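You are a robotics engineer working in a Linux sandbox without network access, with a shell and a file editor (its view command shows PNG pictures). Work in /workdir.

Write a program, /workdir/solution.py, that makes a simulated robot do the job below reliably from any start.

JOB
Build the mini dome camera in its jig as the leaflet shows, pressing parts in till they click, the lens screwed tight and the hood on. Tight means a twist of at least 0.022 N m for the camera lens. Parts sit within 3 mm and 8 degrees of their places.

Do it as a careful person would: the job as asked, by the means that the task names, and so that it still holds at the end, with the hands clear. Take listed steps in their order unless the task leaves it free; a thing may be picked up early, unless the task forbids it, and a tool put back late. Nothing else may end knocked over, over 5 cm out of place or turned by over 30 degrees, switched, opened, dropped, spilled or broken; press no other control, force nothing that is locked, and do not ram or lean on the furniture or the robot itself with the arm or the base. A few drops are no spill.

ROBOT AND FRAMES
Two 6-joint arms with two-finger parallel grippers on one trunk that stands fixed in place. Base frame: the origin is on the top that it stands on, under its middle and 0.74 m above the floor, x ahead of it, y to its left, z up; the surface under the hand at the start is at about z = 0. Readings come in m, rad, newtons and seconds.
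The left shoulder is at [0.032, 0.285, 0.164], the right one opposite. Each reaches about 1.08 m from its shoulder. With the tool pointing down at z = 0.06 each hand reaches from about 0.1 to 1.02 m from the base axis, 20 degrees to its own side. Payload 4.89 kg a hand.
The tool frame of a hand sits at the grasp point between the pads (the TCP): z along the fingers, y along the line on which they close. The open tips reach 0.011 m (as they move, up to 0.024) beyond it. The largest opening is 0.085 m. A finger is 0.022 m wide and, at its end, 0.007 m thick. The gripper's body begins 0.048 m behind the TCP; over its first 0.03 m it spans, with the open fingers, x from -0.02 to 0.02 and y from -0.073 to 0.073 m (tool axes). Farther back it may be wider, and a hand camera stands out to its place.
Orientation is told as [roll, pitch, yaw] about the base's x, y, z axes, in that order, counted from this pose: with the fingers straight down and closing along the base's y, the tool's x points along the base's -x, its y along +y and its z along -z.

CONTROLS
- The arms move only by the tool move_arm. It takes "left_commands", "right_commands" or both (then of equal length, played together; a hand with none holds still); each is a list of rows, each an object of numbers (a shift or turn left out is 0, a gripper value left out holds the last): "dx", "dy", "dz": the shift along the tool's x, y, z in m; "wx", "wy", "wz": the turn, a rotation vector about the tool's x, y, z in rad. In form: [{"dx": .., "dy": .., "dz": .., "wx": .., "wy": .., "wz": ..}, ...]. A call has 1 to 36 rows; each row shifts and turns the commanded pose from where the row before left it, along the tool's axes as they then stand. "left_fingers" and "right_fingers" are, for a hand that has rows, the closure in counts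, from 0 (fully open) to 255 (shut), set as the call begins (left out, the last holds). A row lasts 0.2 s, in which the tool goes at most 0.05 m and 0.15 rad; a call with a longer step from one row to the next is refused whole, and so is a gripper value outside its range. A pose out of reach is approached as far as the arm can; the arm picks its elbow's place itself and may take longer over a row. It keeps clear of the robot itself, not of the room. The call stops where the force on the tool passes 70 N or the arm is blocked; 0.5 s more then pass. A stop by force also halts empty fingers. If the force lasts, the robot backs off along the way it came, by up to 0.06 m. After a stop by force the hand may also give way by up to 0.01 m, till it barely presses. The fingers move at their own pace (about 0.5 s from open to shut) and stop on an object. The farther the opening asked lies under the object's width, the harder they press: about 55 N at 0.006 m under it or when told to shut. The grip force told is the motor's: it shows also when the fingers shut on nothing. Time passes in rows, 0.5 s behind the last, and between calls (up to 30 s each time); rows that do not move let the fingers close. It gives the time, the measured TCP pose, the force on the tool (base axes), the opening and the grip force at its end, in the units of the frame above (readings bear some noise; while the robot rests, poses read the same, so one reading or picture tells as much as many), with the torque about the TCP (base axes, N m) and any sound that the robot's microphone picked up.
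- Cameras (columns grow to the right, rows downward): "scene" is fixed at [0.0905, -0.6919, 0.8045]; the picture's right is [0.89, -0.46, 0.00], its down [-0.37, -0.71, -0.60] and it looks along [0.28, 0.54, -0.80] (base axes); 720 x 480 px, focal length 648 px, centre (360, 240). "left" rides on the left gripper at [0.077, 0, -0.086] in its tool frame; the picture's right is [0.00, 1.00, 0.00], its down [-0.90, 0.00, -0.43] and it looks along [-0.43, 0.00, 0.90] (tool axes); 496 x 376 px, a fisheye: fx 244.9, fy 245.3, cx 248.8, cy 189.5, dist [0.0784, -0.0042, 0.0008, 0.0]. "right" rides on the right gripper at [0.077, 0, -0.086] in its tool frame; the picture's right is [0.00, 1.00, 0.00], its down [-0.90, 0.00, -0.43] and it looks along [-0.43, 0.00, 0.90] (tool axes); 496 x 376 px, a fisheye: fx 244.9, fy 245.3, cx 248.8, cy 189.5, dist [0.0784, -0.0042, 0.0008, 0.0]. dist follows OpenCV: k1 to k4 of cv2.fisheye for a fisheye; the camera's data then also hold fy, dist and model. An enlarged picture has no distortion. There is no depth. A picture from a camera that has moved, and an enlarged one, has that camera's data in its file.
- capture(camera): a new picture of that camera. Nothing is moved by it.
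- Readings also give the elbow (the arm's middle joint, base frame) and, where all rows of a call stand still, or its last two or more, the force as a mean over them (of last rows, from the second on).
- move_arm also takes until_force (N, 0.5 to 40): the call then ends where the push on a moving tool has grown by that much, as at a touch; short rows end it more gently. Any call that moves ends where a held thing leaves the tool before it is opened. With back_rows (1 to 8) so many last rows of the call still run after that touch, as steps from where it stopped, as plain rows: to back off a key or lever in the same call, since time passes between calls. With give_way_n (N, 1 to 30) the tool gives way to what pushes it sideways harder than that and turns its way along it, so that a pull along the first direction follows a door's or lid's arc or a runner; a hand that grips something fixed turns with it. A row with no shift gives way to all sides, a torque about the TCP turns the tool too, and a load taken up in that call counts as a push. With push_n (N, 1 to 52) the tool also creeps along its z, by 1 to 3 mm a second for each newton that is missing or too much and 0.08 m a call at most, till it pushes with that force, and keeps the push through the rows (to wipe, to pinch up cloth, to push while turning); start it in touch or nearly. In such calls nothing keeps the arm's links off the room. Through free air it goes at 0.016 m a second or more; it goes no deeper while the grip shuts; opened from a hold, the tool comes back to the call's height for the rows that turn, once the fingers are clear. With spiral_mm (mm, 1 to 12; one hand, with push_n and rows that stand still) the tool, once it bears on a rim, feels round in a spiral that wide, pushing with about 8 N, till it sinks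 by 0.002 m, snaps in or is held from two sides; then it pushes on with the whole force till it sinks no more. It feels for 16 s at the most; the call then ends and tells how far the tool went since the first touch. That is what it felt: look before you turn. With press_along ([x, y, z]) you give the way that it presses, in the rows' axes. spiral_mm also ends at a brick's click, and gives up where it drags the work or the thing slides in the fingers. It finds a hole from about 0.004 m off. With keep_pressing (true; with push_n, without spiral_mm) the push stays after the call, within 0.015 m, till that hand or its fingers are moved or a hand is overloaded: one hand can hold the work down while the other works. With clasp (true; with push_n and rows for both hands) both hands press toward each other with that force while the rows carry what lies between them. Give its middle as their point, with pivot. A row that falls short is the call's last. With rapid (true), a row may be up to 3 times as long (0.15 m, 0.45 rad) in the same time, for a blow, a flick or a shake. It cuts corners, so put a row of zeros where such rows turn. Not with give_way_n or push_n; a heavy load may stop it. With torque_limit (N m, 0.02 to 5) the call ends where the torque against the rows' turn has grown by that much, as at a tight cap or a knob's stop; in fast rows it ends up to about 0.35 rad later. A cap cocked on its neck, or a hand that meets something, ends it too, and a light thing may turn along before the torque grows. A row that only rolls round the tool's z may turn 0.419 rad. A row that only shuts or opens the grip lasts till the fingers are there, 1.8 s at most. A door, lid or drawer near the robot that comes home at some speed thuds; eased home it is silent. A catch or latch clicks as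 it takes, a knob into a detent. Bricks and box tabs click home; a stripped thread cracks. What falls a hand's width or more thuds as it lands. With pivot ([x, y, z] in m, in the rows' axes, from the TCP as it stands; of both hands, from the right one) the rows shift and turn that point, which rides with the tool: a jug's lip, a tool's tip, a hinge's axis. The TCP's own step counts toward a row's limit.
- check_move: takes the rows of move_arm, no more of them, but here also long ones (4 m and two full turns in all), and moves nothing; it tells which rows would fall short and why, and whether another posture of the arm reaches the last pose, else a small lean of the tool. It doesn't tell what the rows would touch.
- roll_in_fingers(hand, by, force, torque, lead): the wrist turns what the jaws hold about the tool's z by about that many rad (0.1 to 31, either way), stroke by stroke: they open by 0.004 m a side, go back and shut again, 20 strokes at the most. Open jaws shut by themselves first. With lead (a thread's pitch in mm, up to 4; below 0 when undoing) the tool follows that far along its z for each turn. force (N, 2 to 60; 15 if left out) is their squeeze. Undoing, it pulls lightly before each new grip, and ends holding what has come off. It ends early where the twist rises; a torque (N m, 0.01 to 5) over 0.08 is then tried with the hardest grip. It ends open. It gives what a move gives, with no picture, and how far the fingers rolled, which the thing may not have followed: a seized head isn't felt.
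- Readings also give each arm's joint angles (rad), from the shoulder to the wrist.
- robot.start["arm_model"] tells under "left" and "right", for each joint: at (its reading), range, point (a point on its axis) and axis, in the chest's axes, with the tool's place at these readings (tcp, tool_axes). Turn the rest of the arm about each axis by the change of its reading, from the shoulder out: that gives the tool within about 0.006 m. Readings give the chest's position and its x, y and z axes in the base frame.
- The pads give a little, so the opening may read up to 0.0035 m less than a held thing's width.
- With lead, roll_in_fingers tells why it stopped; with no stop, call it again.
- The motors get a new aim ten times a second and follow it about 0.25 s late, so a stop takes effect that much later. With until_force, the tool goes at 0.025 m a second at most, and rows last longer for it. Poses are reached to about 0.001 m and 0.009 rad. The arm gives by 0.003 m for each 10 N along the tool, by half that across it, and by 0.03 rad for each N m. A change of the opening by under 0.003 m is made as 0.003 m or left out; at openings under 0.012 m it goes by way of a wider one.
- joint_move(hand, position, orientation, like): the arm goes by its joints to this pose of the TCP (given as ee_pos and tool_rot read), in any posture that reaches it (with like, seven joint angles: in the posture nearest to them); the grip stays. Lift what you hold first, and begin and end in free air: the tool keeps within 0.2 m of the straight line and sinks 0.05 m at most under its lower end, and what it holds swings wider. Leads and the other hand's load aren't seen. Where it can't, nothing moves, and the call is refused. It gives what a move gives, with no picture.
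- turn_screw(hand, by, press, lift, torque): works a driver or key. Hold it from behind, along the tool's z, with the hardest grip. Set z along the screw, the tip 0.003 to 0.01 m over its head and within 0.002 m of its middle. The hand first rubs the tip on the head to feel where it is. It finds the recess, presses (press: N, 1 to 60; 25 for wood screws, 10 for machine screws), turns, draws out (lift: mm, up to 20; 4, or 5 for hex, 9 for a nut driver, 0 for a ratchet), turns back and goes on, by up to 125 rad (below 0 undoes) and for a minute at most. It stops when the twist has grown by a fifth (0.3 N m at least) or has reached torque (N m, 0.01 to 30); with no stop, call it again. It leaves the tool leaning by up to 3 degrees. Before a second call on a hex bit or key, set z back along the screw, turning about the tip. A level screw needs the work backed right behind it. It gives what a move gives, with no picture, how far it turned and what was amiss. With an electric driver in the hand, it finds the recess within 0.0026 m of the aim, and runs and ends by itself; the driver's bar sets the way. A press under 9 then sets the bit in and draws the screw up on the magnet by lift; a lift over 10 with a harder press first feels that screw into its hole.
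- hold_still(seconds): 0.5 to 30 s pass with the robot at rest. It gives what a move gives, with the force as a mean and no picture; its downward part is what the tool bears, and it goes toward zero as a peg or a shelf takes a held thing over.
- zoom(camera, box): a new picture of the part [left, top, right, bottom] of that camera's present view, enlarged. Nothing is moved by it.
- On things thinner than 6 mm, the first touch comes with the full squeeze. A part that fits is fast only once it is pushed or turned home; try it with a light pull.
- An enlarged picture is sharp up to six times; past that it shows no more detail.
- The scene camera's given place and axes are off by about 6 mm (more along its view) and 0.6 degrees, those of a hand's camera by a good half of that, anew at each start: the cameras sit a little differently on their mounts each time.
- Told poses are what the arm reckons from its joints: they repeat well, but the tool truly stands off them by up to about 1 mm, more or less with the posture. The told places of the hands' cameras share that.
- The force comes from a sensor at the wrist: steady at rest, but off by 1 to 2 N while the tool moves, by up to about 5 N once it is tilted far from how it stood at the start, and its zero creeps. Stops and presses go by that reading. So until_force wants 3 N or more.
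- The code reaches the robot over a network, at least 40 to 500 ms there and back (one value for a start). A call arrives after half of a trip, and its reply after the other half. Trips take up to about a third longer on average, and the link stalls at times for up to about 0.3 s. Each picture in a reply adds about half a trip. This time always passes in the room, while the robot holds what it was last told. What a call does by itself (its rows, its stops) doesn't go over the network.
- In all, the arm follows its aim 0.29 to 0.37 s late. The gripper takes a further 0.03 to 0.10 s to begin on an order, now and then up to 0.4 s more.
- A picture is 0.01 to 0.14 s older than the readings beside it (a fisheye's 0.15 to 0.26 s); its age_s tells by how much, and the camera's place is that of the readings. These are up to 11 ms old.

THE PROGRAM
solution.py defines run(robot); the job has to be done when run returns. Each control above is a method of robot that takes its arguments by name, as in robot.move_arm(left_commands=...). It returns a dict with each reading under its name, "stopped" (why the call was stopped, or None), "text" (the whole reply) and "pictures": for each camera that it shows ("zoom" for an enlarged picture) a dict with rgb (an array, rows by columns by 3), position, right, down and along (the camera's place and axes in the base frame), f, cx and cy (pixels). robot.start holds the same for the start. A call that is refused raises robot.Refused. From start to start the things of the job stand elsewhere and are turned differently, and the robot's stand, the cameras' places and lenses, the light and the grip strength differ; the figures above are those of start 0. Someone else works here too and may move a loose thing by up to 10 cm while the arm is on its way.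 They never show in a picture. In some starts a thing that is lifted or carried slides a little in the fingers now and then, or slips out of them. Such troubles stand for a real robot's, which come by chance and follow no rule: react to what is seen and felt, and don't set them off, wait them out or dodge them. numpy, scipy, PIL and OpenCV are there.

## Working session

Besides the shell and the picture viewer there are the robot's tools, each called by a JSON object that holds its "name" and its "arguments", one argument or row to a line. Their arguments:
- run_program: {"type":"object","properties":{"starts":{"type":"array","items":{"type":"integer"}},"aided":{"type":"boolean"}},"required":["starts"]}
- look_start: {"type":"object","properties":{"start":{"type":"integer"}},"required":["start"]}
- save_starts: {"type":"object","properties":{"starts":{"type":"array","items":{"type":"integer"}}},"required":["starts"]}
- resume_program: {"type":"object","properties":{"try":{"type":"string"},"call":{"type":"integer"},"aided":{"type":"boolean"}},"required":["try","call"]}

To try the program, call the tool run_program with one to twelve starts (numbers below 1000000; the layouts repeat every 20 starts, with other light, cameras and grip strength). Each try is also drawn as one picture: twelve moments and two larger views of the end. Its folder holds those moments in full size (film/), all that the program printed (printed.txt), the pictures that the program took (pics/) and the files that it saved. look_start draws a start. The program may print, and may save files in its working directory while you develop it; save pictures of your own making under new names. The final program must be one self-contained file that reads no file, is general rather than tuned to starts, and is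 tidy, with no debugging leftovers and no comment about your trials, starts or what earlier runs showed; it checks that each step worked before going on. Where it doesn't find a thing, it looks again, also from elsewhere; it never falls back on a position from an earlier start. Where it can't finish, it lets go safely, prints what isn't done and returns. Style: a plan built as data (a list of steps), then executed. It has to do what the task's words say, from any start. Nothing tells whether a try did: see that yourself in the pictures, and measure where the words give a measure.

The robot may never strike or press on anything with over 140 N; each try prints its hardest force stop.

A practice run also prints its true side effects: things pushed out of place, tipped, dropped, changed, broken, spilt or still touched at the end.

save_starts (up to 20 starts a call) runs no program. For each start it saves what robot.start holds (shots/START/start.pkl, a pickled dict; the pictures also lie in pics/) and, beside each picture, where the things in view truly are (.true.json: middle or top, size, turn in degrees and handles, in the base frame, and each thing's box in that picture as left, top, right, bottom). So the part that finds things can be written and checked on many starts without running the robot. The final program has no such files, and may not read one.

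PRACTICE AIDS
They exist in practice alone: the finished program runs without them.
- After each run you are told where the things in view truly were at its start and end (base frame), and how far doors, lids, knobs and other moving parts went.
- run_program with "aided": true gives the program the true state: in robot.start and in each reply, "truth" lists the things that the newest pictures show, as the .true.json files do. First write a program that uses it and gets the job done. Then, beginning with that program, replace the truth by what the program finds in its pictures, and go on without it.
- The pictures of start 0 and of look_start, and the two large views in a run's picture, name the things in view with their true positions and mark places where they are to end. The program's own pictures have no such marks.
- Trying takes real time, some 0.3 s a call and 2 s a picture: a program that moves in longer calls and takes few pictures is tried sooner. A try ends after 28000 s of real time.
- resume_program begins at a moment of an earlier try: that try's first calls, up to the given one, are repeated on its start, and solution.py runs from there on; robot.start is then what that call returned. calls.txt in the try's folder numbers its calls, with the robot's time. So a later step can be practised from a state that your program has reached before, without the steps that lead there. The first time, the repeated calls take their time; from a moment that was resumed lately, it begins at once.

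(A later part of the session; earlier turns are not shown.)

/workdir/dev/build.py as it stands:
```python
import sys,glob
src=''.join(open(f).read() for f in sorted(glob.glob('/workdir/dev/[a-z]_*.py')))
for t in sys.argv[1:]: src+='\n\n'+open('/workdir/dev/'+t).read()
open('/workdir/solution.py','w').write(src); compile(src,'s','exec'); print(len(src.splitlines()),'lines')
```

```bash
cd /workdir/dev; cat f_grips.py; cat b_kit.py
```

```text
# ---------------------------------------------------------------- choosing grips

ROOM = 5 * MM         # clearance beyond this brings nothing
MOST_TILT = 0.8       # of the tool, from straight down


@dataclass(frozen=True, eq=False)
class Grip:
    """The tool's pose in a part's frame, the width between the pads, and how second-rate the hold is."""
    tool: np.ndarray
    width: float
    cost: float = 0.0

    @property
    def openings(self):
        """Holding, and let go."""
        return self.width, min(WIDE_OPEN, max(self.width + 8 * MM, 14 * MM))


@dataclass(frozen=True, eq=False)
class Stance:
    """An arm with a grip on a part that has a pose."""
    arm: Arm
    grip: Grip
    place: np.ndarray

    @property
    def tool(self):
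        return self.place @ self.grip.tool


def hand_gap(tool, opening, points):
    """The least distance between a gripper and some points, as far as it matters; below zero inside."""
    local, least = apply(inverse(tool), points), ROOM
    for boxes in np.split(hand_boxes(opening), [6]):
        near = local
        for axis, low, high in zip(range(3), boxes.min((0, 1)) - ROOM, boxes.max((0, 1)) + ROOM):
            near = near[(near[:, axis] > low) & (near[:, axis] < high)]
        beyond = np.abs(near[:, None] - boxes.mean(1)) - np.ptp(boxes, axis=1) / 2
        beyond = beyond[beyond.max(2) < ROOM]
        least = (np.linalg.norm(np.maximum(beyond, 0), axis=1) + np.minimum(beyond.max(1), 0)).min(initial=least)
    return least


def squeeze_cost(gap):
    return np.inf if gap < 0.7 * MM else 1.5 * (1 - min(gap, ROOM) / ROOM) ** 2


def strain(arm, tool):
    """The cost of a pose for an arm; infinite out of its reach."""
    cramped = arm.outward(tool).any() or np.linalg.norm((tool[:3, 3] - arm.shoulders[1])[:2]) < ELBOW_ROOM + 0.03
    joints = None if cramped else arm.solve(tool)
    if joints is None:
        return np.inf
    across = max(0.0, -arm.sign * tool[1, 3])
    doubt = sum(max(0.0, 1 - np.linalg.norm(apply(tool, WRIST) - apply(before, WRIST)) / 0.2) for before in arm.blocked)
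    return 0.03 * joints[5] ** 2 + 6 * across ** 2 + 4 * doubt


def cheapest(options, finish, patience=np.inf):
    """Of (cost, option) pairs, the one that costs least with what finish(option) -> (cost, result) adds.

    patience limits how many more options are tried once one works.
    """
    winner = np.inf, None
    for cost, option in sorted(options, key=lambda entry: entry[0]):
        if cost + 0.05 >= winner[0] or patience < 0:
            break
        extra, result = finish(option)
        if cost + extra < winner[0]:
            winner = cost + extra, result
        patience -= winner[0] < np.inf
    return winner


@cache
def grips_on(part):
    """Every grip that touches the part with the pads alone."""
    grips = []
    for rank, pinch in enumerate(part.pinches):
        width = pinch.width * MM
        cloud = part.cloud[::1 + len(part.cloud) // 3000]
        first = -Z if abs(pinch.closing[2]) < 0.5 else unit(np.cross(pinch.closing, Y))
        for degrees in (*range(0, 360, 15), 7, -7, 83, -83, 97, -97):
            along = turn(np.radians(degrees) * pinch.closing) @ first
            for closing, aside, shallow in product((pinch.closing, -pinch.closing), (0, -8, 8), (0, 1.2)):
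                axes = np.transpose([np.cross(closing, along), closing, along])
                offset = [aside * MM, 0, (pinch.depth - shallow) * MM - tip_length(width)]
                tool = pose(np.array(pinch.middle) * MM + axes @ offset, axes)
                if pinch.depth - shallow >= 0.9 and hand_gap(tool, width + 1.5 * MM, cloud) > 0:
                    grips.append(Grip(tool, width, 0.5 * rank + 0.05 * abs(aside) + 0.7 * shallow))
    return grips


class Site:
    """A place for a part and what stands round it: tells what each grip costs there."""

    def __init__(self, bench, part, place, any_yaw=False):
        self.bench, self.part, self.known = bench, part, {}
        self.places = place @ np.array(part.spins(16 if abs(place[2, 2]) > 0.99 else 48))
        if any_yaw:
            middle = apply(place, part.shape.middle)
            self.places = np.array([pose(middle) @ spin(yaw) @ pose(-middle) @ place for yaw in np.arange(12) * np.pi / 6])
        points = bench.points(without=[part])
        aside = np.linalg.norm(points[:, :2] - place[:2, 3], axis=1) - part.shape.radius
        sparse = (aside < 25 * MM) | (np.arange(len(points)) % 4 == 0)
        self.obstacles = points[sparse & (aside < 0.07 + 1.5 * np.maximum(0, points[:, 2] - place[2, 3]))]

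    def crowding(self, tool, openings):
        """The cost of how near the hand comes to things; infinite where it would touch one."""
        gap = ROOM
        for opening in openings:
            points = apply(tool, hand_points(opening))
            if (points[:, 2] - self.bench.ground(points)).min() < 0.5 * MM:
                return np.inf
            obstacles = self.obstacles[self.obstacles[:, 2] > points[:, 2].min() - ROOM]
            gap = min(gap, -self.bench.behind_leaflet(points).max() - 4 * MM, hand_gap(tool, opening, obstacles))
        return squeeze_cost(gap)

    def tilt_costs(self, grip):
        """For each of the part's like poses, the cost of the tool's tilt."""
        tilts = np.arccos(np.clip(-(self.places @ grip.tool)[:, 2, 2], -1, 1))
        return np.where(tilts > MOST_TILT, np.inf, 4 * tilts ** 2)

    def stance(self, arm, grip):
        """The cost and the best of the stances that the part's symmetry allows with a grip."""
        if grip not in self.known:
            self.known[grip] = [(cost + self.crowding(place @ grip.tool, grip.openings), place)
                                for cost, place in zip(self.tilt_costs(grip), self.places) if cost < np.inf]
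        return cheapest([(cost + 0.03 * (1 + (place @ grip.tool)[0, 0]), place) for cost, place in self.known[grip]],
                        lambda place: (strain(arm, place @ grip.tool), Stance(arm, grip, place)), patience=3)

    def stances(self, arm, count):
        """Some of the best (cost, stance) pairs for an arm."""
        found = []
        for grip in sorted(grips_on(self.part), key=lambda grip: grip.cost + self.tilt_costs(grip).min()):
            if len(found) < count:
                cost, stance = self.stance(arm, grip)
                found += [(grip.cost + cost, stance)] if stance else []
        return found


def direct(start, end, arms):
    """The stances in which one arm takes a part at one site and sets it at another, or None."""
    def finish(option):
        arm, grip, tilts = option
        cost, take = start.stance(arm, grip)
        more, put = end.stance(arm, grip) if take else (np.inf, None)
        return cost + more - tilts, [take, put]

    tilts = [(grip, start.tilt_costs(grip).min() + end.tilt_costs(grip).min()) for grip in grips_on(start.part)]
    return cheapest([(grip.cost + tilt, (arm, grip, tilt)) for grip, tilt in tilts for arm in arms], finish, patience=60)[1]


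def meeting(site, giver, taker):
    """The cost, and the stances in which a part goes from the grip of one stance to that of another, above a site."""
    give, take = giver.grip, taker.grip

    def finish(turned):
        other = turned @ take.tool
        gap = min(min(hand_gap(give.tool, mine, apply(other, hand_points(theirs))),
                      hand_gap(other, theirs, apply(give.tool, hand_points(mine))))
                  for mine, theirs in zip(give.openings, take.openings[::-1]))
        if squeeze_cost(gap) == np.inf:
            return np.inf, None
        down = unit(give.tool[:3, 2] + other[:3, 2])
        across = giver.arm.sign * unit(other[:3, 2] - give.tool[:3, 2])
        upright = np.array([np.cross(across, -down), across, -down])

        def locate(place):
            pair = [Stance(giver.arm, give, place), Stance(taker.arm, take, place @ turned)]
            return sum(strain(each.arm, each.tool) + site.crowding(each.tool, each.grip.openings) for each in pair), pair

        cost, pair = cheapest([(0.4 * abs(yaw) + 3 * z, pose(site.places[0][:3, 3] + z * Z, turn(yaw * Z) @ upright))
                               for yaw in (0, -0.5, 0.5) for z in (0.14, 0.22)], locate)
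        return cost + squeeze_cost(gap), pair

    options = []
    for turned in site.part.spins(8):
        other = turned @ take.tool
        spread = angle_between(give.tool[:3, 2], other[:3, 2])
        if 1.2 < spread < 2.6:
            options.append((0.5 * abs(give.tool[:3, 1] @ other[:3, 1]) + (spread - np.pi / 2) ** 2, turned))
    return cheapest(options, finish)


def handed_over(start, end, arms):
    """The stances in which one arm takes a part and gives it, and the other receives it and sets it, or None."""
    between, options = Site(start.bench, start.part, pose(MIDWAY)), []

    def finish(option):
        cost, pair = meeting(between, *option)
        return cost, pair and [option[0], *pair, option[1]]

    for giver, taker in (arms, arms[::-1]):
        options += [(cost + more, (take, put))
                    for (cost, take), (more, put) in product(start.stances(giver, 40), end.stances(taker, 16))]
    return cheapest(options, finish, patience=150)[1]


def route(bench, part, end, arms):
    sites = Site(bench, part, bench.places[part]), Site(bench, part, end)
    return direct(*sites, arms) or handed_over(*sites, arms)


def route_aside(bench, part, arms):
    """The stances in which one arm moves a part to a free spot, upright if it can, or None."""
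    start, spot = Site(bench, part, bench.places[part]), bench.free_spot(part)
    downs = [(turned @ down, turned) for turned in start.places[:, :3, :3] for down in part.attitudes[:4]]
    down, rotation = min(downs, key=lambda entry: entry[0][2])
    for resting in (np.eye(3), shortest_turn(down, -Z) @ rotation):
        stances = direct(start, Site(bench, part, bench.resting(part, resting, spot), any_yaw=True), arms)
        if stances:
            return stances
    return None


# ---------------------------------------------------------------- the kit (mm; each part stands on z = 0 as it is fitted)

def can(radius, height, paint):
    profile = [(0, 0), (radius - 0.7, 0), (radius, 0.7), (radius, height - 0.5), (radius - 0.5, height), (0, height)]
    return lathe(profile, paint, count=24)


def tab_and_gland():
    return block(7.3, 11.7, 14, 17.7, "white", (-40, 0)), rod(3.8, 45, 63.6, "dark", place=pose(5 * Z, turn(np.pi / 2 * Y)))


def draw_base():
    dish = [(0, 0), (49.9, 0), (49.9, 9.9), (45.8, 9.9), (45.8, 16.5), (45, 18), (43.2, 18), (42, 14.3), (0, 14.3)]
    post = [(0, 14), (9, 14), (9, 25.1), (8, 26.1), (6, 26.1), (6, 30.1), (4.9, 31), (0, 31)]
    return Shape(tube(55.9, 50.5, 0, 6.1, "cream"), lathe(dish, "white"), lathe(post, "metal", count=24), *tab_and_gland())


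def draw_circuit_board():
    angles = np.radians(np.r_[np.linspace(-168.5, 168.5, 46), 176, -176])
    round_about = np.c_[np.cos(angles), np.sin(angles)]
    rim = np.vstack([41.5 * round_about[:-2], [(-35.2, 6.8), (-35.2, -6.8)]])
    hole = 9.4 * round_about
    plate = [np.c_[loop, np.full(48, z)] for loop, z in ((hole, 0), (rim, 0), (rim, 1.9), (hole, 1.9))]
    slot = [(18.8, 6.6, 1.9), (23, 11, 1.9), (23, 11, 6.9), (20.4, 7.7, 6.9), (18.8, 6.6, 6.1)]
    chips = [(-21, 0, 12, 12), (-19, 18, 10, 6), (4, 17, 8, 4), (18, 6, 5, 8), (18, -18, 8, 10), (0, -17, 5, 5),
             (-20, -17, 6, 8)]
    return Shape(loft(plate, "green"), loft([rectangle(*size, (0, -34)) for size in slot], "cream"),
                 tube(8.5, 6.4, 1.9, 5.9, "cream", (0, 32.9), 24), tube(6.5, 4.4, 1.9, 5.9, "cream", (23.3, 23.3), 24),
                 block(12, 15.8, 1.9, 13.9, "metal", (33.1, 0)),
                 *(block(length, width, 1.9, 2.8, "dark", (x, y)) for x, y, length, width in chips))


def draw_power_module():
    return Shape(block(18, 5.8, 0, 6.3, "dark"), block(19.8, 5.8, 6.3, 17.1, "blue"), block(10.2, 6.4, 8.1, 15.1, "dark"))


def draw_pan_ring():
    solids = [tube(27.1, 6.3, 0, 6, "dark", count=24)]
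    for y in (-21.5, 21.5):
        solids.append(block(13.9, 3, 6, 22.2, "dark", (0, y)))
        for side in (-1, 1):
            levels = [(0, 22.2, 5.15), (3.6, 22.2, 5.15), (3.6, 29.3, 5.15), (2.1, 30.9, 5.9), (0, 30.9, 5.9)]
            solids.append(loft([rectangle(size, 3 * (size > 0), z, (side * x, y)) for size, z, x in levels], "dark"))
    return Shape(*solids)


def draw_eyeball():
    ball = [circle(18.9 * np.cos(a), 19.9 + 18.9 * np.sin(a)) for a in np.linspace(-1.134, 0.491, 9)]
    square = 9 * circle(1, 0) / np.abs(circle(1, 0)).max(1, keepdims=True)
    loops = [circle(0, 0), circle(8, 0), *ball, square + 28.8 * Z, square + 21.8 * Z, circle(0, 21.8)]
    return Shape(loft(loops, "dark"), *(rod(3, 17, 23.3, "metal", count=16, place=pose(19.85 * Z, turn(angle * X)))
                                        for angle in (-np.pi / 2, np.pi / 2)))


def draw_lamp():
    bead = [(0, 4), *((1.75 * np.cos(a), 4.8 + 1.75 * np.sin(a)) for a in np.linspace(-0.47, np.pi / 2, 5))]
    diodes = [lathe(bead, "red", at[:2], 12) for at in circle(12.65, 0, count=12)]
    return Shape(tube(16, 7.95, 0, 4, "red"), *diodes)


def draw_lens():
    profile = [(0, 0), (4.4, 0), (5.3, 0.8), (5.3, 6.1), (8.5, 6.1), (8.5, 15.6), (4.5, 15.6), (0, 15.6)]
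    return Shape(lathe(profile, ["dark"] * 6 + ["glass"] * 2, count=24))


def draw_hood():
    shoulder = [(38.4 + 11.5 * np.cos(a), 20.6 + 11.5 * np.sin(a)) for a in np.linspace(0, 1.1, 4)]
    bubble = [(29.5 * np.cos(a), 47.9 + 29.5 * np.sin(a)) for a in np.linspace(0, np.pi / 2, 7)]
    profile = [(46.5, 0), (49.9, 0), *shoulder, (30.6, 38), (29.5, 37.7), *bubble, (0, 40), (28, 36), (46.5, 22)]
    return Shape(lathe(profile, ["white"] * 6 + ["dark"] + ["glass"] * 9 + ["white"] * 2))


def draw_stands():
    """What is fixed to the kit board, in the frame of the base."""
    holders = [(10, 6.8, 15, 175), (8, 4.7, 15, 235), (8.5, 5.5, 170, -145), (16, 12.4, 10, -210)]
    return Shape(rod(23.8, 0, 10, "cream", (125, 150)), rod(8.2, 10, 12.8, "cream", (125, 150)),
                 rod(11.5, 0, 10, "cream", (105, -180)), frame((26, 13.6), (19.5, 7.6), 0, 4, "cream", (15, 115)),
                 *(block(108, 6, 0, 8, "cream", (125, y)) for y in (260, 310)),
                 *(tube(outer, inner, 0, 4, "cream", (x, y), 24) for outer, inner, x, y in holders))


@dataclass(frozen=True)
class Pinch:
    """Where the pads can meet a part (mm): between which faces, and how far the tips go past the middle."""
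    middle: tuple
    closing: tuple
    width: float
    depth: float


class Part:
    """A part of the kit; symmetry counts the turns about z that leave it the same (0: it is round)."""

    def __init__(self, name, shape, paint, symmetry, seat, pinches=(), either_way_up=False):
        self.name, self.shape, self.paint, self.symmetry, self.pinches = name, shape, paint, symmetry, pinches
        self.seat = pose(MM * np.array(seat))
        self.cloud = shape.cloud()
        self.attitudes = [down for down in self.ways_to_rest() if not either_way_up or down[2] < 0.9]

    def spins(self, steps=24):
        count = self.symmetry or steps
        return [spin(2 * np.pi * number / count) for number in range(count)]

    def ways_to_rest(self):
        """The directions, in the part's frame, that can point down as it rests; upright comes first."""
        faces = ConvexHull(self.shape.corners).equations
        weight = self.shape.scatter(500)[0].mean(0)
        feet = weight - faces[:, :3] * (faces @ np.r_[weight, 1])[:, None]
        steady = faces[(np.c_[feet, np.ones(len(feet))] @ faces.T).max(1) < 0.1 * MM]
        heights, found = -steady @ np.r_[weight, 1], [-Z]
        for down in steady[np.argsort(heights), :3][np.sort(heights) < 3.6 * heights.min()]:
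            if max((turned[:3, :3] @ down @ np.transpose(found)).max() for turned in self.spins()) < np.cos(0.4):
                found.append(down if self.symmetry else np.array([np.hypot(*down[:2]), 0, down[2]]))
        return found


BASE = Part("base", draw_base(), "pale", 1, (0, 0, 0))
RING = Part("sealing ring", Shape(tube(49.85, 46.4, 0, 2.9, "orange")), "orange", 0, (0, 0, 9.9),
            [Pinch((0, 47.5, 1.45), Y, 4.8, 2)], either_way_up=True)
CIRCUIT_BOARD = Part("circuit board", draw_circuit_board(), "green", 1, (0, 0, 14.3),
                     [Pinch((33.1, 0, 10), X, 12, 4.5), Pinch((33.1, 0, 10), Y, 15.8, 3.5)])
MICROPHONE = Part("microphone", Shape(can(3.9, 14, "gold"), rod(3.3, 14, 14.15, "dark", count=12)), "gold", 0, (23.3, 23.3, 16.2),
                  [Pinch((0, 0, 11), Y, 7.9, 3.2), Pinch((0, 0, 3), Y, 7.9, 3.2), Pinch((0, 0, 7.1), Z, 14.2, 3.2)])
SPEAKER = Part("speaker", Shape(can(5.9, 13.2, "dark")), "dark", 0, (0, 32.9, 16.2),
               [Pinch((0, 0, 10.2), Y, 11.9, 3.5), Pinch((0, 0, 2.5), Y, 11.9, 3.2), Pinch((0, 0, 6.6), Z, 13.2, 4.5)],
               either_way_up=True)
POWER_MODULE = Part("power module", draw_power_module(), "blue", 2, (0, -34, 16.2),
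                    [Pinch((0, 0, 12.5), Y, 6.4, 4), Pinch((0, 0, 2), X, 18, 2.2), Pinch((0, 0, 3), Y, 6.4, 3),
                     Pinch((0, 0, 8.55), Z, 17.1, 2.2), Pinch((0, 0, 12), X, 19.8, 2.2)])
PAN_RING = Part("pan ring", draw_pan_ring(), "dark", 2, (0, 0, 26.1),
                [Pinch((0, 0, 18), Y, 46, 8), Pinch((0, 0, 3), X, 54.2, 2.2)])
EYEBALL = Part("eyeball", draw_eyeball(), "dark", 2, (0, 0, 32), [Pinch((0, 0, 19.9), X, 37.8, 7), Pinch((0, 0, 19.9), Y, 46.6, 5)])
SENSOR = Part("image sensor", Shape(block(17, 17, 0, 5.5, "dark"), tube(7.5, 5.85, 5.5, 16.9, "dark", count=24)),
              "dark", 4, (0, 0, 54.8), [Pinch((0, 0, 13.5), Y, 15, 4), Pinch((0, 0, 2.7), Y, 17, 2.2)])
LAMP = Part("lamp ring", draw_lamp(), "red", 12, (0, 0, 60.8), [Pinch((0, 0, 2.2), Y, 32, 3.7), Pinch((0, 0, 2.2), Y, 32, 1.6)])
LENS = Part("lens", draw_lens(), "dark", 0, (0, 0, 66.8), [Pinch((0, 0, 12), Y, 17, 4), Pinch((0, 0, 2.8), Y, 10.6, 2.6)])
LINER = Part("liner", Shape(tube(26.8, 24.8, 0, 26.8, "dark")), "dark", 0, (0, 0, 32.1),
             [Pinch((0, 0, 20), Y, 53.6, 8), Pinch((0, 0, 5), Y, 53.6, 4)], either_way_up=True)
HOOD = Part("hood", draw_hood(), "pale", 0, (0, 0, 12.8), [Pinch((0, 0, 47.5), Y, 59, 6.5)])
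LOOK_ALIKES = ([CIRCUIT_BOARD], [RING], [HOOD], [LAMP], [MICROPHONE], [POWER_MODULE], [LINER, PAN_RING, EYEBALL],
               [SENSOR, LENS, SPEAKER])
BASE_MARKS = Shape(*tab_and_gland())
KIT_BOARD = Shape(block(300, 720, -8, 0, "board", (60, 0)))
STANDS = draw_stands()
LEAFLET = Shape(block(305, 420, -0.5, 0, "white", (152.5, 0), pose(3.8 * Z, turn(-np.pi / 3 * Y))))
BOARD_TOP = 8 * MM
```

```bash
cd /workdir/dev; cat e_bench.py; python3 build.py tail_dev.py
```

```text
# ---------------------------------------------------------------- finding things

RESTING = (3 * MM, 3 * MM, 3 * MM, 0.12, 0.12, 0.2)   # how far a fit may stray from its guess
LEVEL = (3 * MM, 3 * MM, 0.3 * MM, 0.002, 0.002, 0.1)
UNMOVED = (1.5 * MM, 1.5 * MM, 0.1 * MM, 0.001, 0.001, 0.02)
GLIMPSED, FOUND, SURE = 0.35, 0.5, 0.68               # merits
MIDWAY = np.array([0.38, 0, 0])                       # where both arms reach well


def resting_turns(part, attitudes):
    """The different looks of a part in these attitudes, as rotation matrices."""
    for down in attitudes:
        axial = abs(down[2]) > 0.99
        span = 2 * np.pi if not axial else 2 * np.pi / part.symmetry if part.symmetry else 0.1
        for yaw in np.arange(0, span - 0.01, np.pi / 12):
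            yield turn(yaw * Z) @ shortest_turn(down, -Z)


def leaning_turns(rotation, leans=(0.22, 0.44)):
    return [turn(lean * way) @ rotation for lean in leans for way in circle(1, 0, count=8)]


class Bench:
    """What is known to lie where."""

    def __init__(self):
        self.places, self.last_seen = {}, {}
        self.fitted = [BASE]
        self.board = self.leaflet = None
        self.stands = np.empty((0, 3))

    def ground(self, points):
        """The height of the table or the kit board under the points."""
        if self.board is None:
            return np.full(np.shape(points)[:-1], BOARD_TOP)
        local = apply(inverse(self.board), points) - KIT_BOARD.middle
        return BOARD_TOP * (np.abs(local[..., :2]) < KIT_BOARD.corners.max(0)[:2] - KIT_BOARD.middle[:2] + MM).all(-1)

    def behind_leaflet(self, points, beside=5 * MM):
        """How deep the points lie in the space that the leaning leaflet and the wall behind it take."""
        local = apply(inverse(self.leaflet), points)
        depth = local @ np.array([np.sin(np.pi / 3), 0, -np.cos(np.pi / 3)]) + 2 * MM
        back, width, top = LEAFLET.corners.max(0)
        depth = np.minimum(np.minimum(depth, top - local[..., 2]), width + beside - np.abs(local[..., 1]))
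        return np.maximum(depth, local[..., 0] - back - 15 * MM)

    def middle(self, part):
        return apply(self.places[part], part.shape.middle)

    def lose(self, part):
        self.last_seen[part] = self.middle(part)
        del self.places[part]

    def bodies(self, without=()):
        return [(part.shape, place) for part, place in self.places.items() if part not in without]

    def points(self, without=()):
        """Points on the stands and the parts."""
        return np.vstack([self.stands, *(apply(place, part.cloud) for part, place in self.places.items() if part not in without)])

    def free_spot(self, part):
        """A point on the kit board with room for a part and a hand, within easy reach."""
        spots = apply(self.board, [(x, y, 0) for x in np.arange(-0.03, 0.15, 0.02) for y in np.arange(-0.28, 0.29, 0.02)])
        room = cKDTree(self.points(without=[part])[:, :2]).query(spots[:, :2])[0]
        return spots[np.argmax(np.minimum(room, part.shape.radius + 0.05) - 0.05 * np.linalg.norm(spots - MIDWAY, axis=1))]

    def resting(self, part, rotation, point):
        """The pose of a part that rests, turned so, with its middle over a point."""
        beneath = self.stands[np.linalg.norm(self.stands[:, :2] - point[:2], axis=1) < 0.55 * part.shape.radius]
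        level = max([self.ground(point), *beneath[:, 2]])
        middle = rotation @ part.shape.middle
        return pose([*(point - middle)[:2], level - (part.shape.corners @ rotation[2]).min()], rotation)

    def level_off(self, part, place):
        """The exact resting pose where the part is close to one, else its pose as it is."""
        turns = np.array([(place @ turned)[:3, :3] for turned in part.spins(360)])
        downs = np.einsum("tij,aj->tai", turns, part.attitudes)
        number, attitude = np.unravel_index(downs[..., 2].argmin(), downs.shape[:2])
        down, middle = downs[number, attitude], apply(place, part.shape.middle)
        rested = self.resting(part, shortest_turn(down, -Z) @ turns[number], middle)
        near = angle_between(down, -Z) < 0.1 and np.linalg.norm(apply(rested, part.shape.middle) - middle) < 2.2 * MM
        return rested if near else place @ pose(rotation=place[:3, :3].T @ turns[number])

    def lying_on(self, part):
        """The loose parts that reach over a part, so that it can't be lifted."""
        below = apply(self.places[part], part.cloud)
        plan = cKDTree(below[:, :2])
        for other, place in self.places.items():
            if other is not part and other not in self.fitted:
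                above = apply(place, other.cloud)
                apart, nearest = plan.query(above[:, :2], distance_upper_bound=1.5 * MM)
                over = np.isfinite(apart)
                if over.sum() > 10 and np.mean(above[over, 2] - below[nearest[over], 2]) > 0:
                    yield other

    def taken(self, point, part):
        """Whether the leaflet, a bare stand or another known part explains what shows at a point."""
        if self.leaflet is not None and self.behind_leaflet(point, 0) > 0:
            return True
        return any(other is not part and other.shape.radius > 0.6 * part.shape.radius
                   and np.linalg.norm((apply(place, other.cloud) - point)[:, :2], axis=1).min() < 0.2 * part.shape.radius
                   and (part, other) not in ((RING, CIRCUIT_BOARD), (CIRCUIT_BOARD, RING))
                   for other, place in self.places.items())

    def clues_to(self, part, views, thorough=True):
        """Points where patches of the part's colour, or of its dark end, show in its size."""
        points, size = [], 2 * part.shape.radius
        colours = [part.paint] + ["dark"] * (part is HOOD or (thorough and part is POWER_MODULE))
        for view, colour in product(views, colours):
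            least = 0.55 if colour == "dark" and part is not HOOD else 0.3
            for point, length in view.patches(colour, BOARD_TOP + part.shape.middle[2], size):
                if least * size < length < 1.35 * size and not self.taken(point, part):
                    points.append((abs(np.log(length / (0.9 * size))), point))
        chosen = []
        for _, point in sorted(points, key=lambda entry: entry[0]):
            if all(np.linalg.norm(point - other) > 0.25 * size for other in chosen):
                chosen.append(point)
        return chosen

    def fit(self, part, views, point, thorough, believed=None):
        """The part's best pose near a point, and its merit."""
        radius, others = part.shape.radius, self.bodies(without=[part])
        offsets = lattice(0.6 * radius + 3 * MM, radius / 20, np.arange(-8 * MM, 13 * MM, max(2 * MM, radius / 12)))

        def best_of(rotations, guesses=()):
            guesses = [*guesses, *(self.resting(part, rotation, point) for rotation in rotations)]
            place, merit = match(part.shape, guesses, offsets, views, RESTING, others)
            if place is None:
                return None, 0.0
            spill = min((view.spill(part.shape, place, part.paint) for view in views if view.sees(point)), default=0)
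            sunk = (self.resting(part, place[:3, :3], apply(place, part.shape.middle)) - place)[2, 3] / MM
            doubts = 0.25 * spill * (part.paint == "dark") + 0.08 * np.clip(sunk - 1, 0, 1) + 0.04 * max(0.0, -place[2, 2])
            return place, merit - doubts

        usual = part.attitudes[:4] if thorough or part.paint != "dark" else part.attitudes[:1]
        fits = [best_of(resting_turns(part, [down])) for down in usual]
        if believed is not None:
            fits += [best_of([], [believed])]
        if thorough and best(fits)[1] < SURE:
            fits += [best_of(resting_turns(part, part.attitudes[4:]))]
        if (thorough or part is RING) and 0 < best(fits)[1] < SURE:
            fits += [best_of(leaning_turns(best(fits)[0][:3, :3]))]
        return best(fits)

    def spot(self, parts, views, thorough):
        """Notes where each of the missing among some parts shows best; of look-alikes at one spot, the best fit gets it."""
        parts = [part for part in parts if part not in self.places]
        fits = [(*self.fit(part, views, point, thorough), part)
                for part in parts for point in self.clues_to(part, views, thorough)]
        for place, merit, part in sorted(fits, key=lambda fit: -fit[1]):
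            if merit > FOUND and part not in self.places and not self.taken(apply(place, part.shape.middle), part):
                self.places[part] = place

    def find_base(self, views):
        """The base's pose and its merit; the gland tells how it is turned."""
        rough = best(match(BASE.shape, [self.resting(BASE, np.eye(3), point)], lattice(40 * MM, 2 * MM), views, LEVEL)
                     for point in self.clues_to(BASE, views))
        if rough[0] is None:
            return rough
        turned = [rough[0] @ spin(yaw) for yaw in np.arange(-0.56, 0.57, 0.07)]
        return best([rough, match(BASE.shape, turned, lattice(2 * MM, 2 * MM), views, LEVEL)])

    def find_fixtures(self, views):
        base = self.places[BASE]
        values, _ = adjust(KIT_BOARD, views, lambda values: (nudged(base, values), [view.camera for view in views]),
                           LEVEL, (16, 10, 6, 3), count=500)
        self.board = nudged(base, values)
        self.stands = apply(self.board, STANDS.cloud())
        guess = self.board @ pose([240 * MM, 0, -BOARD_TOP])
        offsets = lattice(0.12, 2 * MM) @ self.board[:3, :3].T
        offsets = offsets[np.abs(offsets @ self.board[:3, 0]) < 19 * MM]
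        views = [view for view in views if view.on_level(view.centre, 0)[0] > self.board[0, 3] + 0.1]
        total = sum(view.evidence(LEAFLET, guess, offsets) for view in views)
        self.leaflet = refine(LEAFLET, shifted(guess, offsets[total.argmax()]), views, LEVEL, 4 * MM)[0]


def fit_mount(views, base):
    """How a camera really sits on its hand, from its pictures of the base; also the base's pose and the fit's support."""
    spreads = np.array([5 * MM, 5 * MM, 0.05 * MM, 1e-5, 1e-5, 0.05, 3.5 * MM, 3.5 * MM, 6 * MM, 0.005, 0.005, 0.005])
    base = pose([*base[:2, 3], BOARD_TOP], turn(turn_between(np.eye(4), base) * Z))
    middle, spots = apply(base, BASE.shape.middle), []
    for view in views:
        sight = unit(view.eye - middle) * np.linalg.norm(view.eye - middle) / 0.2
        guesses = [shifted(base, nearer * MM * sight) for nearer in range(-12, 13, 3)]
        place, _ = match(BASE.shape, guesses, lattice(22 * MM, 0.5 * MM), [view], (4 * MM,) * 3 + LEVEL[3:], tries=4)
        spots.append(apply(inverse(view.camera) @ place, BASE.shape.middle))

    def arrange(values):
        return nudged(base, values[:6]), [view.told @ nudged(np.eye(4), values[6:]) for view in views]

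    def misses(values):
        place, cameras = arrange(values)
        expected = np.array([apply(inverse(camera) @ place, BASE.shape.middle) for camera in cameras])
        ranges = np.linalg.norm(expected, axis=1) - np.linalg.norm(spots, axis=1)
        return np.r_[np.ravel(unit(expected) - unit(np.array(spots))) / 0.002, ranges / (1.5 * MM), values / spreads]

    rough = least_squares(misses, np.zeros(12), x_scale=spreads, loss="soft_l1").x
    values, support = adjust(BASE.shape, views, arrange, spreads, (5, 4, 3, 3, 2, 2), start=rough, count=150)
    base, cameras = arrange(values)
    yaw, _ = adjust(BASE_MARKS, views, lambda yaw: (base @ spin(yaw[0]), cameras), [0.1], (16, 12, 8, 5, 3, 2),
                    [(BASE.shape, base)], count=400)
    return nudged(np.eye(4), values[6:]), base @ spin(yaw[0]), support
1894 lines
```

{"name": "run_program", "arguments": {
  "starts": [232,236,210,211,217,218],
  "aided": true
}}

```text
start 232: the program ran to its end; ended at 297 s after 106 calls; force stops 0; side effects: none; picture: runs/029_start232/film.png
truly, at the start (base frame, m): sealing ring middle [0.37, 0.115, 0.018], turned -90.0 degrees; infrared lamp ring middle [0.35, -0.35, 0.021], turned -90.0 degrees; dome liner middle [0.325, -0.48, 0.022], turned -81.0 degrees; round circuit board middle [0.37, -0.02, 0.025], turned -70.0 degrees; power module middle [0.252, -0.322, 0.011], turned 98.0 degrees; speaker middle [0.242, -0.002, 0.015], turned -135.0 degrees; microphone middle [0.278, -0.24, 0.012], turned -150.0 degrees; pan ring middle [0.242, -0.491, 0.024], turned -16.0 degrees; camera eyeball middle [0.399, -0.556, 0.015], turned 139.0 degrees; image sensor middle [0.425, -0.372, 0.017], turned 64.0 degrees; camera lens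 middle [0.432, -0.305, 0.016], turned -63.0 degrees; mini dome hood middle [0.39, -0.17, 0.047], turned -90.0 degrees; dome leaflet middle [0.575, -0.122, 0.133], turned -89.0 degrees; dome kit board middle [0.305, -0.17, 0.011], turned -90.0 degrees
truly, at the end (base frame, m): sealing ring middle [0.215, 0.111, 0.01], turned -67.0 degrees; infrared lamp ring middle [0.35, -0.35, 0.021], turned -90.0 degrees; dome liner middle [0.325, -0.48, 0.022], turned -81.0 degrees; round circuit board middle [0.37, -0.02, 0.025], turned -70.0 degrees; power module middle [0.252, -0.322, 0.011], turned 98.0 degrees; speaker middle [0.242, -0.002, 0.015], turned -135.0 degrees; microphone middle [0.278, -0.241, 0.012], turned -65.0 degrees; pan ring middle [0.242, -0.491, 0.024], turned -16.0 degrees; camera eyeball middle [0.399, -0.556, 0.015], turned 139.0 degrees; image sensor middle [0.425, -0.372, 0.017], turned 64.0 degrees; camera lens middle [0.432, -0.305, 0.016], turned -63.0 degrees; mini dome hood middle [0.39, -0.17, 0.047], turned -90.0 degrees
WATCHDOG
Setback: the sealing ring doesn't go into its seat. Setback: no grip on the sealing ring is free. Setback: no grip on the sealing ring is free. Setback: no grip on the sealing ring is free. Setback: no grip on the sealing ring is free. Setback: no grip on the sealing ring is free. Setback: no grip on the sealing ring is free. Setback: no grip on the sealing ring is free. Not done: sealing ring, circuit board, microphone, speaker, power module, pan ring, eyeball, image sensor, lamp ring, lens, liner, hood fitted 0

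start 236: the program ran to its end; ended at 1846 s after 865 calls; force stops 0; side effects: none; picture: runs/029_start236/film.png
truly, at the start (base frame, m): sealing ring middle [0.42, 0.312, 0.028], turned -91.0 degrees; infrared lamp ring middle [0.4, -0.15, 0.021], turned -90.0 degrees; dome liner middle [0.305, -0.095, 0.022], turned -42.0 degrees; round circuit board middle [0.429, 0.233, 0.023], turned 50.0 degrees; power module middle [0.373, 0.397, 0.008], turned 90.0 degrees; speaker middle [0.311, 0.352, 0.015], turned -70.0 degrees; microphone middle [0.309, 0.296, 0.012], turned 159.0 degrees; pan ring middle [0.36, -0.336, 0.022], turned 175.0 degrees; camera eyeball middle [0.526, -0.261, 0.015], turned -68.0 degrees; image sensor middle [0.476, -0.065, 0.017], turned 101.0 degrees; camera lens middle [0.483, -0.097, 0.016], turned -179.0 degrees; mini dome hood middle [0.44, 0.03, 0.047], turned -90.0 degrees; dome leaflet middle [0.62, 0.03, 0.133], turned -90.0 degrees; dome kit board middle [0.355, 0.03, 0.011], turned -90.0 degrees; teal t-shirt middle [0.371, 0.714, 0.046], its own corners (two of the hem, then the upper outer ends) [[0.414, 0.812, 0.002], [0.395, 0.78, 0.001], [0.331, 0.81, 0.031], [0.346, 0.81, 0.004]], the middle of its top edge [0.35, 0.655, 0.079], 12% lying open; mini dome base middle [0.302, 0.03, 0.024], turned -90.0 degrees
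truly, at the end (base frame, m): sealing ring middle [0.296, 0.03, 0.02], turned -96.0 degrees; infrared lamp ring middle [0.296, 0.031, 0.072], turned 179.0 degrees; dome liner middle [0.297, 0.03, 0.054], turned -12.0 degrees; round circuit board middle [0.296, 0.03, 0.029], turned -91.0 degrees; power module middle [0.296, -0.004, 0.032], turned -91.0 degrees; speaker middle [0.297, 0.063, 0.03], turned -77.0 degrees; microphone middle [0.32, 0.053, 0.031], turned 163.0 degrees; pan ring middle [0.296, 0.03, 0.05], turned -91.0 degrees; camera eyeball middle [0.296, 0.03, 0.055], turned -91.0 degrees; image sensor middle [0.296, 0.03, 0.072], turned 179.0 degrees; camera lens middle [0.296, 0.03, 0.082], turned 163.0 degrees; mini dome hood middle [0.296, 0.03, 0.06], turned -97.0 degrees
Setback: the fingers didn't get round the power module. Setback: the hood slipped out of the fingers. fitted 12

start 210: the program ran to its end; ended at 1900 s after 813 calls; force stops 0; side effects: none; picture: runs/029_start210/film.png
truly, at the start (base frame, m): sealing ring middle [0.37, 0.165, 0.018], turned -90.0 degrees; infrared lamp ring middle [0.35, -0.3, 0.021], turned -90.0 degrees; dome liner middle [0.217, -0.36, 0.022], turned 164.0 degrees; round circuit board middle [0.37, 0.03, 0.025], turned -70.0 degrees; power module middle [0.3, 0.147, 0.011], turned -128.0 degrees; speaker middle [0.235, 0.087, 0.015], turned -15.0 degrees; microphone middle [0.389, 0.247, 0.004], turned 86.0 degrees; pan ring middle [0.213, -0.012, 0.024], turned 57.0 degrees; camera eyeball middle [0.303, -0.464, 0.022], turned -162.0 degrees; image sensor middle [0.446, -0.273, 0.017], turned -82.0 degrees; camera lens middle [0.395, -0.228, 0.016], turned -166.0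 degrees; mini dome hood middle [0.39, -0.12, 0.047], turned -90.0 degrees; dome leaflet middle [0.574, -0.073, 0.133], turned -90.0 degrees; dome kit board middle [0.305, -0.12, 0.011], turned -90.0 degrees; mini dome base middle [0.252, -0.12, 0.024], turned -90.0 degrees
truly, at the end (base frame, m): sealing ring middle [0.245, -0.119, 0.02], turned -97.0 degrees; infrared lamp ring middle [0.245, -0.12, 0.072], turned -58.0 degrees; dome liner middle [0.245, -0.12, 0.054], turned -161.0 degrees; round circuit board middle [0.245, -0.12, 0.029], turned -88.0 degrees; power module middle [0.246, -0.154, 0.032], turned 92.0 degrees; speaker middle [0.244, -0.087, 0.03], turned -41.0 degrees; microphone middle [0.268, -0.096, 0.031], turned -43.0 degrees; pan ring middle [0.245, -0.12, 0.05], turned 92.0 degrees; camera eyeball middle [0.245, -0.12, 0.055], turned -88.0 degrees; image sensor middle [0.245, -0.12, 0.072], turned -88.0 degrees; camera lens middle [0.245, -0.12, 0.082], turned -162.0 degrees; mini dome hood middle [0.245, -0.12, 0.06], turned -99.0 degrees
Setback: the sealing ring slipped out of the fingers. fitted 12

start 211: the program ran to its end; ended at 1522 s after 759 calls; force stops 0; side effects: none; picture: runs/029_start211/film.png
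truly, at the start (base frame, m): sealing ring middle [0.37, 0.165, 0.018], turned -90.0 degrees; infrared lamp ring middle [0.35, -0.3, 0.021], turned -90.0 degrees; dome liner middle [0.267, -0.242, 0.022], turned -7.0 degrees; round circuit board middle [0.418, -0.012, 0.015], turned 90.0 degrees; power module middle [0.446, 0.13, 0.011], turned -139.0 degrees; speaker middle [0.306, -0.021, 0.015], turned -117.0 degrees; microphone middle [0.453, 0.183, 0.012], turned 103.0 degrees; pan ring middle [0.343, -0.49, 0.022], turned 174.0 degrees; camera eyeball middle [0.223, -0.325, 0.022], turned 139.0 degrees; image sensor middle [0.365, -0.232, 0.017], turned -78.0 degrees; camera lens middle [0.447, -0.22, 0.016], turned 49.0 degrees; mini dome hood middle [0.39, -0.12, 0.047], turned -90.0 degrees; dome leaflet middle [0.575, -0.131, 0.133], turned -91.0 degrees; dome kit board middle [0.305, -0.12, 0.011], turned -90.0 degrees; teal t-shirt middle [0.321, 0.564, 0.046], its own corners (two of the hem, then the upper outer ends) [[0.364, 0.662, 0.002], [0.345, 0.63, 0.001], [0.281, 0.66, 0.031], [0.296, 0.66, 0.004]], the middle of its top edge [0.3, 0.505, 0.079], 12% lying open; mini dome base middle [0.252, -0.12, 0.024], turned -90.0 degrees
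truly, at the end (base frame, m): sealing ring middle [0.245, -0.119, 0.02], turned -120.0 degrees; infrared lamp ring middle [0.246, -0.119, 0.072], turned -60.0 degrees; dome liner middle [0.246, -0.119, 0.054], turned 43.0 degrees; round circuit board middle [0.245, -0.119, 0.029], turned -90.0 degrees; power module middle [0.245, -0.153, 0.032], turned 90.0 degrees; speaker middle [0.245, -0.086, 0.03], turned -128.0 degrees; microphone middle [0.269, -0.096, 0.031], turned -166.0 degrees; pan ring middle [0.245, -0.119, 0.05], turned -90.0 degrees; camera eyeball middle [0.245, -0.119, 0.055], turned -90.0 degrees; image sensor middle [0.245, -0.119, 0.072], turned -90.0 degrees; camera lens middle [0.245, -0.119, 0.082], turned 52.0 degrees; mini dome hood middle [0.245, -0.119, 0.06], turned -97.0 degrees
Setback: the fingers didn't get round the eyeball. fitted 12

start 217: the program ran to its end; ended at 762 s after 365 calls; force stops 0; side effects: none; picture: runs/029_start217/film.png
truly, at the start (base frame, m): sealing ring middle [0.42, 0.215, 0.018], turned -90.0 degrees; infrared lamp ring middle [0.4, -0.25, 0.021], turned -90.0 degrees; dome liner middle [0.401, -0.423, 0.022], turned 125.0 degrees; round circuit board middle [0.42, 0.08, 0.025], turned -70.0 degrees; power module middle [0.323, -0.241, 0.011], turned 9.0 degrees; speaker middle [0.327, 0.017, 0.015], turned -170.0 degrees; microphone middle [0.325, 0.221, 0.012], turned 12.0 degrees; pan ring middle [0.229, -0.337, 0.024], turned 119.0 degrees; camera eyeball middle [0.351, -0.324, 0.022], turned 54.0 degrees; image sensor middle [0.456, -0.193, 0.017], turned 165.0 degrees; camera lens middle [0.491, -0.261, 0.016], turned 2.0 degrees; mini dome hood middle [0.44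, -0.07, 0.047], turned -90.0 degrees; dome leaflet middle [0.62, -0.07, 0.133], turned -90.0 degrees; dome kit board middle [0.355, -0.07, 0.011], turned -90.0 degrees; mini dome base middle [0.302, -0.07, 0.024], turned -90.0 degrees; teal t-shirt middle [0.371, 0.614, 0.046], its own corners (two of the hem, then the upper outer ends) [[0.414, 0.712, 0.002], [0.395, 0.68, 0.001], [0.331, 0.71, 0.031], [0.346, 0.71, 0.004]], the middle of its top edge [0.35, 0.555, 0.079], 12% lying open
truly, at the end (base frame, m): sealing ring middle [0.296, -0.069, 0.02], turned -97.0 degrees; infrared lamp ring middle [0.4, -0.25, 0.021], turned -90.0 degrees; dome liner middle [0.401, -0.423, 0.022], turned 125.0 degrees; round circuit board middle [0.296, -0.07, 0.029], turned -89.0 degrees; power module middle [0.323, -0.241, 0.011], turned 9.0 degrees; speaker middle [0.327, 0.017, 0.015], turned -170.0 degrees; microphone middle [0.318, -0.046, 0.031], turned -104.0 degrees; pan ring middle [0.229, -0.337, 0.024], turned 119.0 degrees; camera eyeball middle [0.351, -0.324, 0.022], turned 54.0 degrees; image sensor middle [0.456, -0.193, 0.017], turned 165.0 degrees; camera lens middle [0.491, -0.261, 0.016], turned 2.0 degrees; mini dome hood middle [0.44, -0.07, 0.047], turned -90.0 degrees
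WATCHDOG
Setback: the fingers didn't get round the microphone. Setback: the microphone hasn't clicked. Setback: the microphone hasn't clicked. Setback: the microphone hasn't clicked. Setback: the microphone hasn't clicked. Setback: the microphone hasn't clicked. Setback: the microphone hasn't clicked. Setback: the microphone hasn't clicked. Not done: microphone, speaker, power module, pan ring, eyeball, image sensor, lamp ring, lens, liner, hood fitted 3

start 218: the program ran to its end; ended at 1584 s after 785 calls; force stops 2, the hardest at 230 N; side effects: none; picture: runs/029_start218/film.png
truly, at the start (base frame, m): sealing ring middle [0.37, 0.165, 0.018], turned -90.0 degrees; infrared lamp ring middle [0.35, -0.3, 0.021], turned -90.0 degrees; dome liner middle [0.326, -0.411, 0.022], turned -47.0 degrees; round circuit board middle [0.341, 0.08, 0.021], turned 143.0 degrees; power module middle [0.218, 0.053, 0.011], turned -76.0 degrees; speaker middle [0.249, 0.025, 0.015], turned 28.0 degrees; microphone middle [0.287, 0.194, 0.012], turned 108.0 degrees; pan ring middle [0.211, -0.404, 0.024], turned 112.0 degrees; camera eyeball middle [0.291, -0.267, 0.022], turned 141.0 degrees; image sensor middle [0.451, -0.205, 0.017], turned 175.0 degrees; camera lens middle [0.333, -0.052, 0.016], turned 110.0 degrees; mini dome hood middle [0.396, -0.128, 0.047], turned 88.0 degrees; dome leaflet middle [0.577, -0.088, 0.133], turned -90.0 degrees; dome kit board middle [0.305, -0.12, 0.011], turned -90.0 degrees; teal t-shirt middle [0.321, 0.564, 0.046], its own corners (two of the hem, then the upper outer ends) [[0.364, 0.662, 0.002], [0.345, 0.63, 0.001], [0.281, 0.66, 0.031], [0.296, 0.66, 0.004]], the middle of its top edge [0.3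, 0.505, 0.079], 12% lying open; mini dome base middle [0.252, -0.12, 0.024], turned -90.0 degrees
truly, at the end (base frame, m): sealing ring middle [0.245, -0.12, 0.02], turned -121.0 degrees; infrared lamp ring middle [0.244, -0.119, 0.072], turned -63.0 degrees; dome liner middle [0.245, -0.12, 0.054], turned -6.0 degrees; round circuit board middle [0.245, -0.12, 0.029], turned -92.0 degrees; microphone middle [0.269, -0.097, 0.031], turned -168.0 degrees; pan ring middle [0.245, -0.12, 0.05], turned 88.0 degrees; camera eyeball middle [0.245, -0.12, 0.055], turned -93.0 degrees; image sensor middle [0.245, -0.12, 0.072], turned 177.0 degrees; camera lens middle [0.245, -0.12, 0.082], turned 109.0 degrees; mini dome hood middle [0.245, -0.12, 0.06], turned 79.0 degrees
Setback: the circuit board hasn't clicked. Setback: the circuit board hasn't clicked. fitted 12
```

```bash
cd /workdir; grep -n -E "CLICK|Setback|force on the tool|passed|stopped" runs/029_start218/log.txt | cut -c1-220 | head -30; cat dev/lg.py
```

```text
108:  #82 204s move r 6 until_force=4 p[278.3, -121.6, 54.3] F[0.1, -0.1, 0.3] Tz0.01 w12.1 g33 || stopped in row 6 (right hand): touch
115:CLICK circuit board
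119:  #92 224s move r 4 until_force=4 p[245.2, -119.9, 50.9] F[0.5, 0.5, 2.0] Tz0.01 w19.1 g0 || stopped in row 3 (right hand): touch
136:  #109 249s move r 3  p[243.7, -121.6, 86.5] F[-0.1, -0.3, 0.0] Tz0.0 w22.0 g0 || stopped in row 3 (right hand): the held thing left the tool
144:>> Setback: the circuit board hasn't clicked.
146:CLICK circuit board
152:  #119 272s move r 4 until_force=4 p[244.9, -120.1, 50.7] F[0.3, -0.1, 2.2] Tz0.02 w22.0 g0 || stopped in row 3 (right hand): touch
158:  #125 282s move r 3  p[245.0, -119.5, 50.7] F[0.0, 0.0, 3.3] Tz-0.01 w19.1 g0 || stops so far: 1, the hardest at 98 N | stopped in row 3 (right hand): the force on the tool passed its limit at 98 N (the readings are
172:  #139 302s move r 3  p[243.9, -120.6, 86.9] F[0.1, -0.3, 0.2] Tz-0.01 w22.0 g0 || stops so far: 1, the hardest at 98 N | stopped in row 3 (right hand): the held thing left the tool
180:>> Setback: the circuit board hasn't clicked.
182:CLICK circuit board
187:  #148 322s move r 4 until_force=4 p[245.1, -120.3, 51.0] F[0.4, 0.3, 1.2] Tz-0.01 w21.6 g0 || stops so far: 1, the hardest at 98 N | stopped in row 3 (right hand): touch
196:  #157 336s move r 3  p[243.9, -120.6, 47.7] F[-2.9, -1.8, 15.0] Tz-0.01 w22.4 g2 || heard: snap | stops so far: 2, the hardest at 230 N | stopped in row 3 (right hand): the force on the tool passed its limit at 230 
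248:  #194 431s move r 4 until_force=4 p[269.4, -97.7, 55.9] F[-0.5, -0.1, 0.1] Tz-0.01 w7.7 g42 || heard: snap | stops so far: 2, the hardest at 230 N | stopped in row 4 (right hand): touch
251:CLICK microphone
287:  #221 502s move r 4 until_force=4 p[247.3, -86.4, 55.8] F[-0.3, 0.2, 1.1] Tz-0.02 w11.7 g26 || stops so far: 2, the hardest at 230 N | stopped in row 4 (right hand): touch
294:CLICK speaker
345:  #263 600s move r 5 until_force=4 p[243.1, -153.9, 59.1] F[0.3, 0.2, 0.2] Tz0.0 w5.9 g48 || stops so far: 2, the hardest at 230 N | stopped in row 3 (right hand): touch
346:  #264 602s move r 5 push_n=10 spiral_mm=3 p[243.0, -154.0, 56.0] F[0.1, 1.1, 0.7] Tz0.0 w5.9 g48 || the right tool went since the first touch: [0.0, 0.0, -0.0007] | heard: snap | stops so far: 2, the hardest at 230 
349:CLICK power module
372:  #280 645s move r 7 until_force=4 p[322.7, 80.6, 38.8] F[-0.1, 0.1, 1.1] Tz-0.02 w46.0 g19 || stops so far: 2, the hardest at 230 N | stopped in row 6 (right hand): touch
402:  #303 705s move r 5 until_force=4 p[245.3, -119.8, 67.3] F[0.0, 0.1, 1.4] Tz-0.01 w46.0 g29 || stops so far: 2, the hardest at 230 N | stopped in row 5 (right hand): touch
410:CLICK pan ring
414:  #314 726s move r 4 until_force=4 p[245.1, -120.0, 65.7] F[0.5, 0.3, 1.2] Tz-0.01 w0.0 g37 || stops so far: 2, the hardest at 230 N | stopped in row 3 (right hand): touch
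456:  #344 792s move r 5 until_force=4 p[246.0, -119.4, 77.1] F[-0.8, -0.1, 1.5] Tz-0.01 w38.1 g28 || stops so far: 2, the hardest at 230 N | stopped in row 5 (right hand): touch
465:CLICK eyeball
471:  #358 821s move r 4 until_force=4 p[245.3, -119.1, 94.5] F[0.2, 0.5, 1.3] Tz0.0 w0.0 g40 || stops so far: 2, the hardest at 230 N | stopped in row 3 (right hand): touch
513:  #388 882s move r 5 until_force=4 p[246.1, -119.6, 98.9] F[-1.0, 0.4, 1.1] Tz0.02 w14.3 g29 || stops so far: 2, the hardest at 230 N | stopped in row 5 (right hand): touch
520:CLICK image sensor
565:CLICK lamp ring
import sys,glob,re
run=glob.glob(f'/workdir/runs/{sys.argv[1]}*')[0]; L=open(run+'/log.txt').read().splitlines()
lo,hi=(int(sys.argv[2]),int(sys.argv[3])) if len(sys.argv)>3 else (0,10**9); full=len(sys.argv)>4; n=0
for l in L:
    m=re.match(r'  #(\d+)',l)
    if m: n=int(m[1])
    if lo<=n<=hi and (full or not m or (("heard" in l or "stopped" in l) and "touch" not in l) or 'push_n' in l):
        l=re.sub(r"(\|\| )?stops so far[^|]*","",l); l=re.sub(r'stopped in row (\d+) \(\w+ hand\)',r'stop\1',l).replace(', ',',').replace(' move','').replace('-0.0,','0,').replace('0.0,','0,').replace('-0.0]','0]').replace('0.0]','0]')
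        print((l.strip() if m else f'{n}:'+l.strip())[:200])
```

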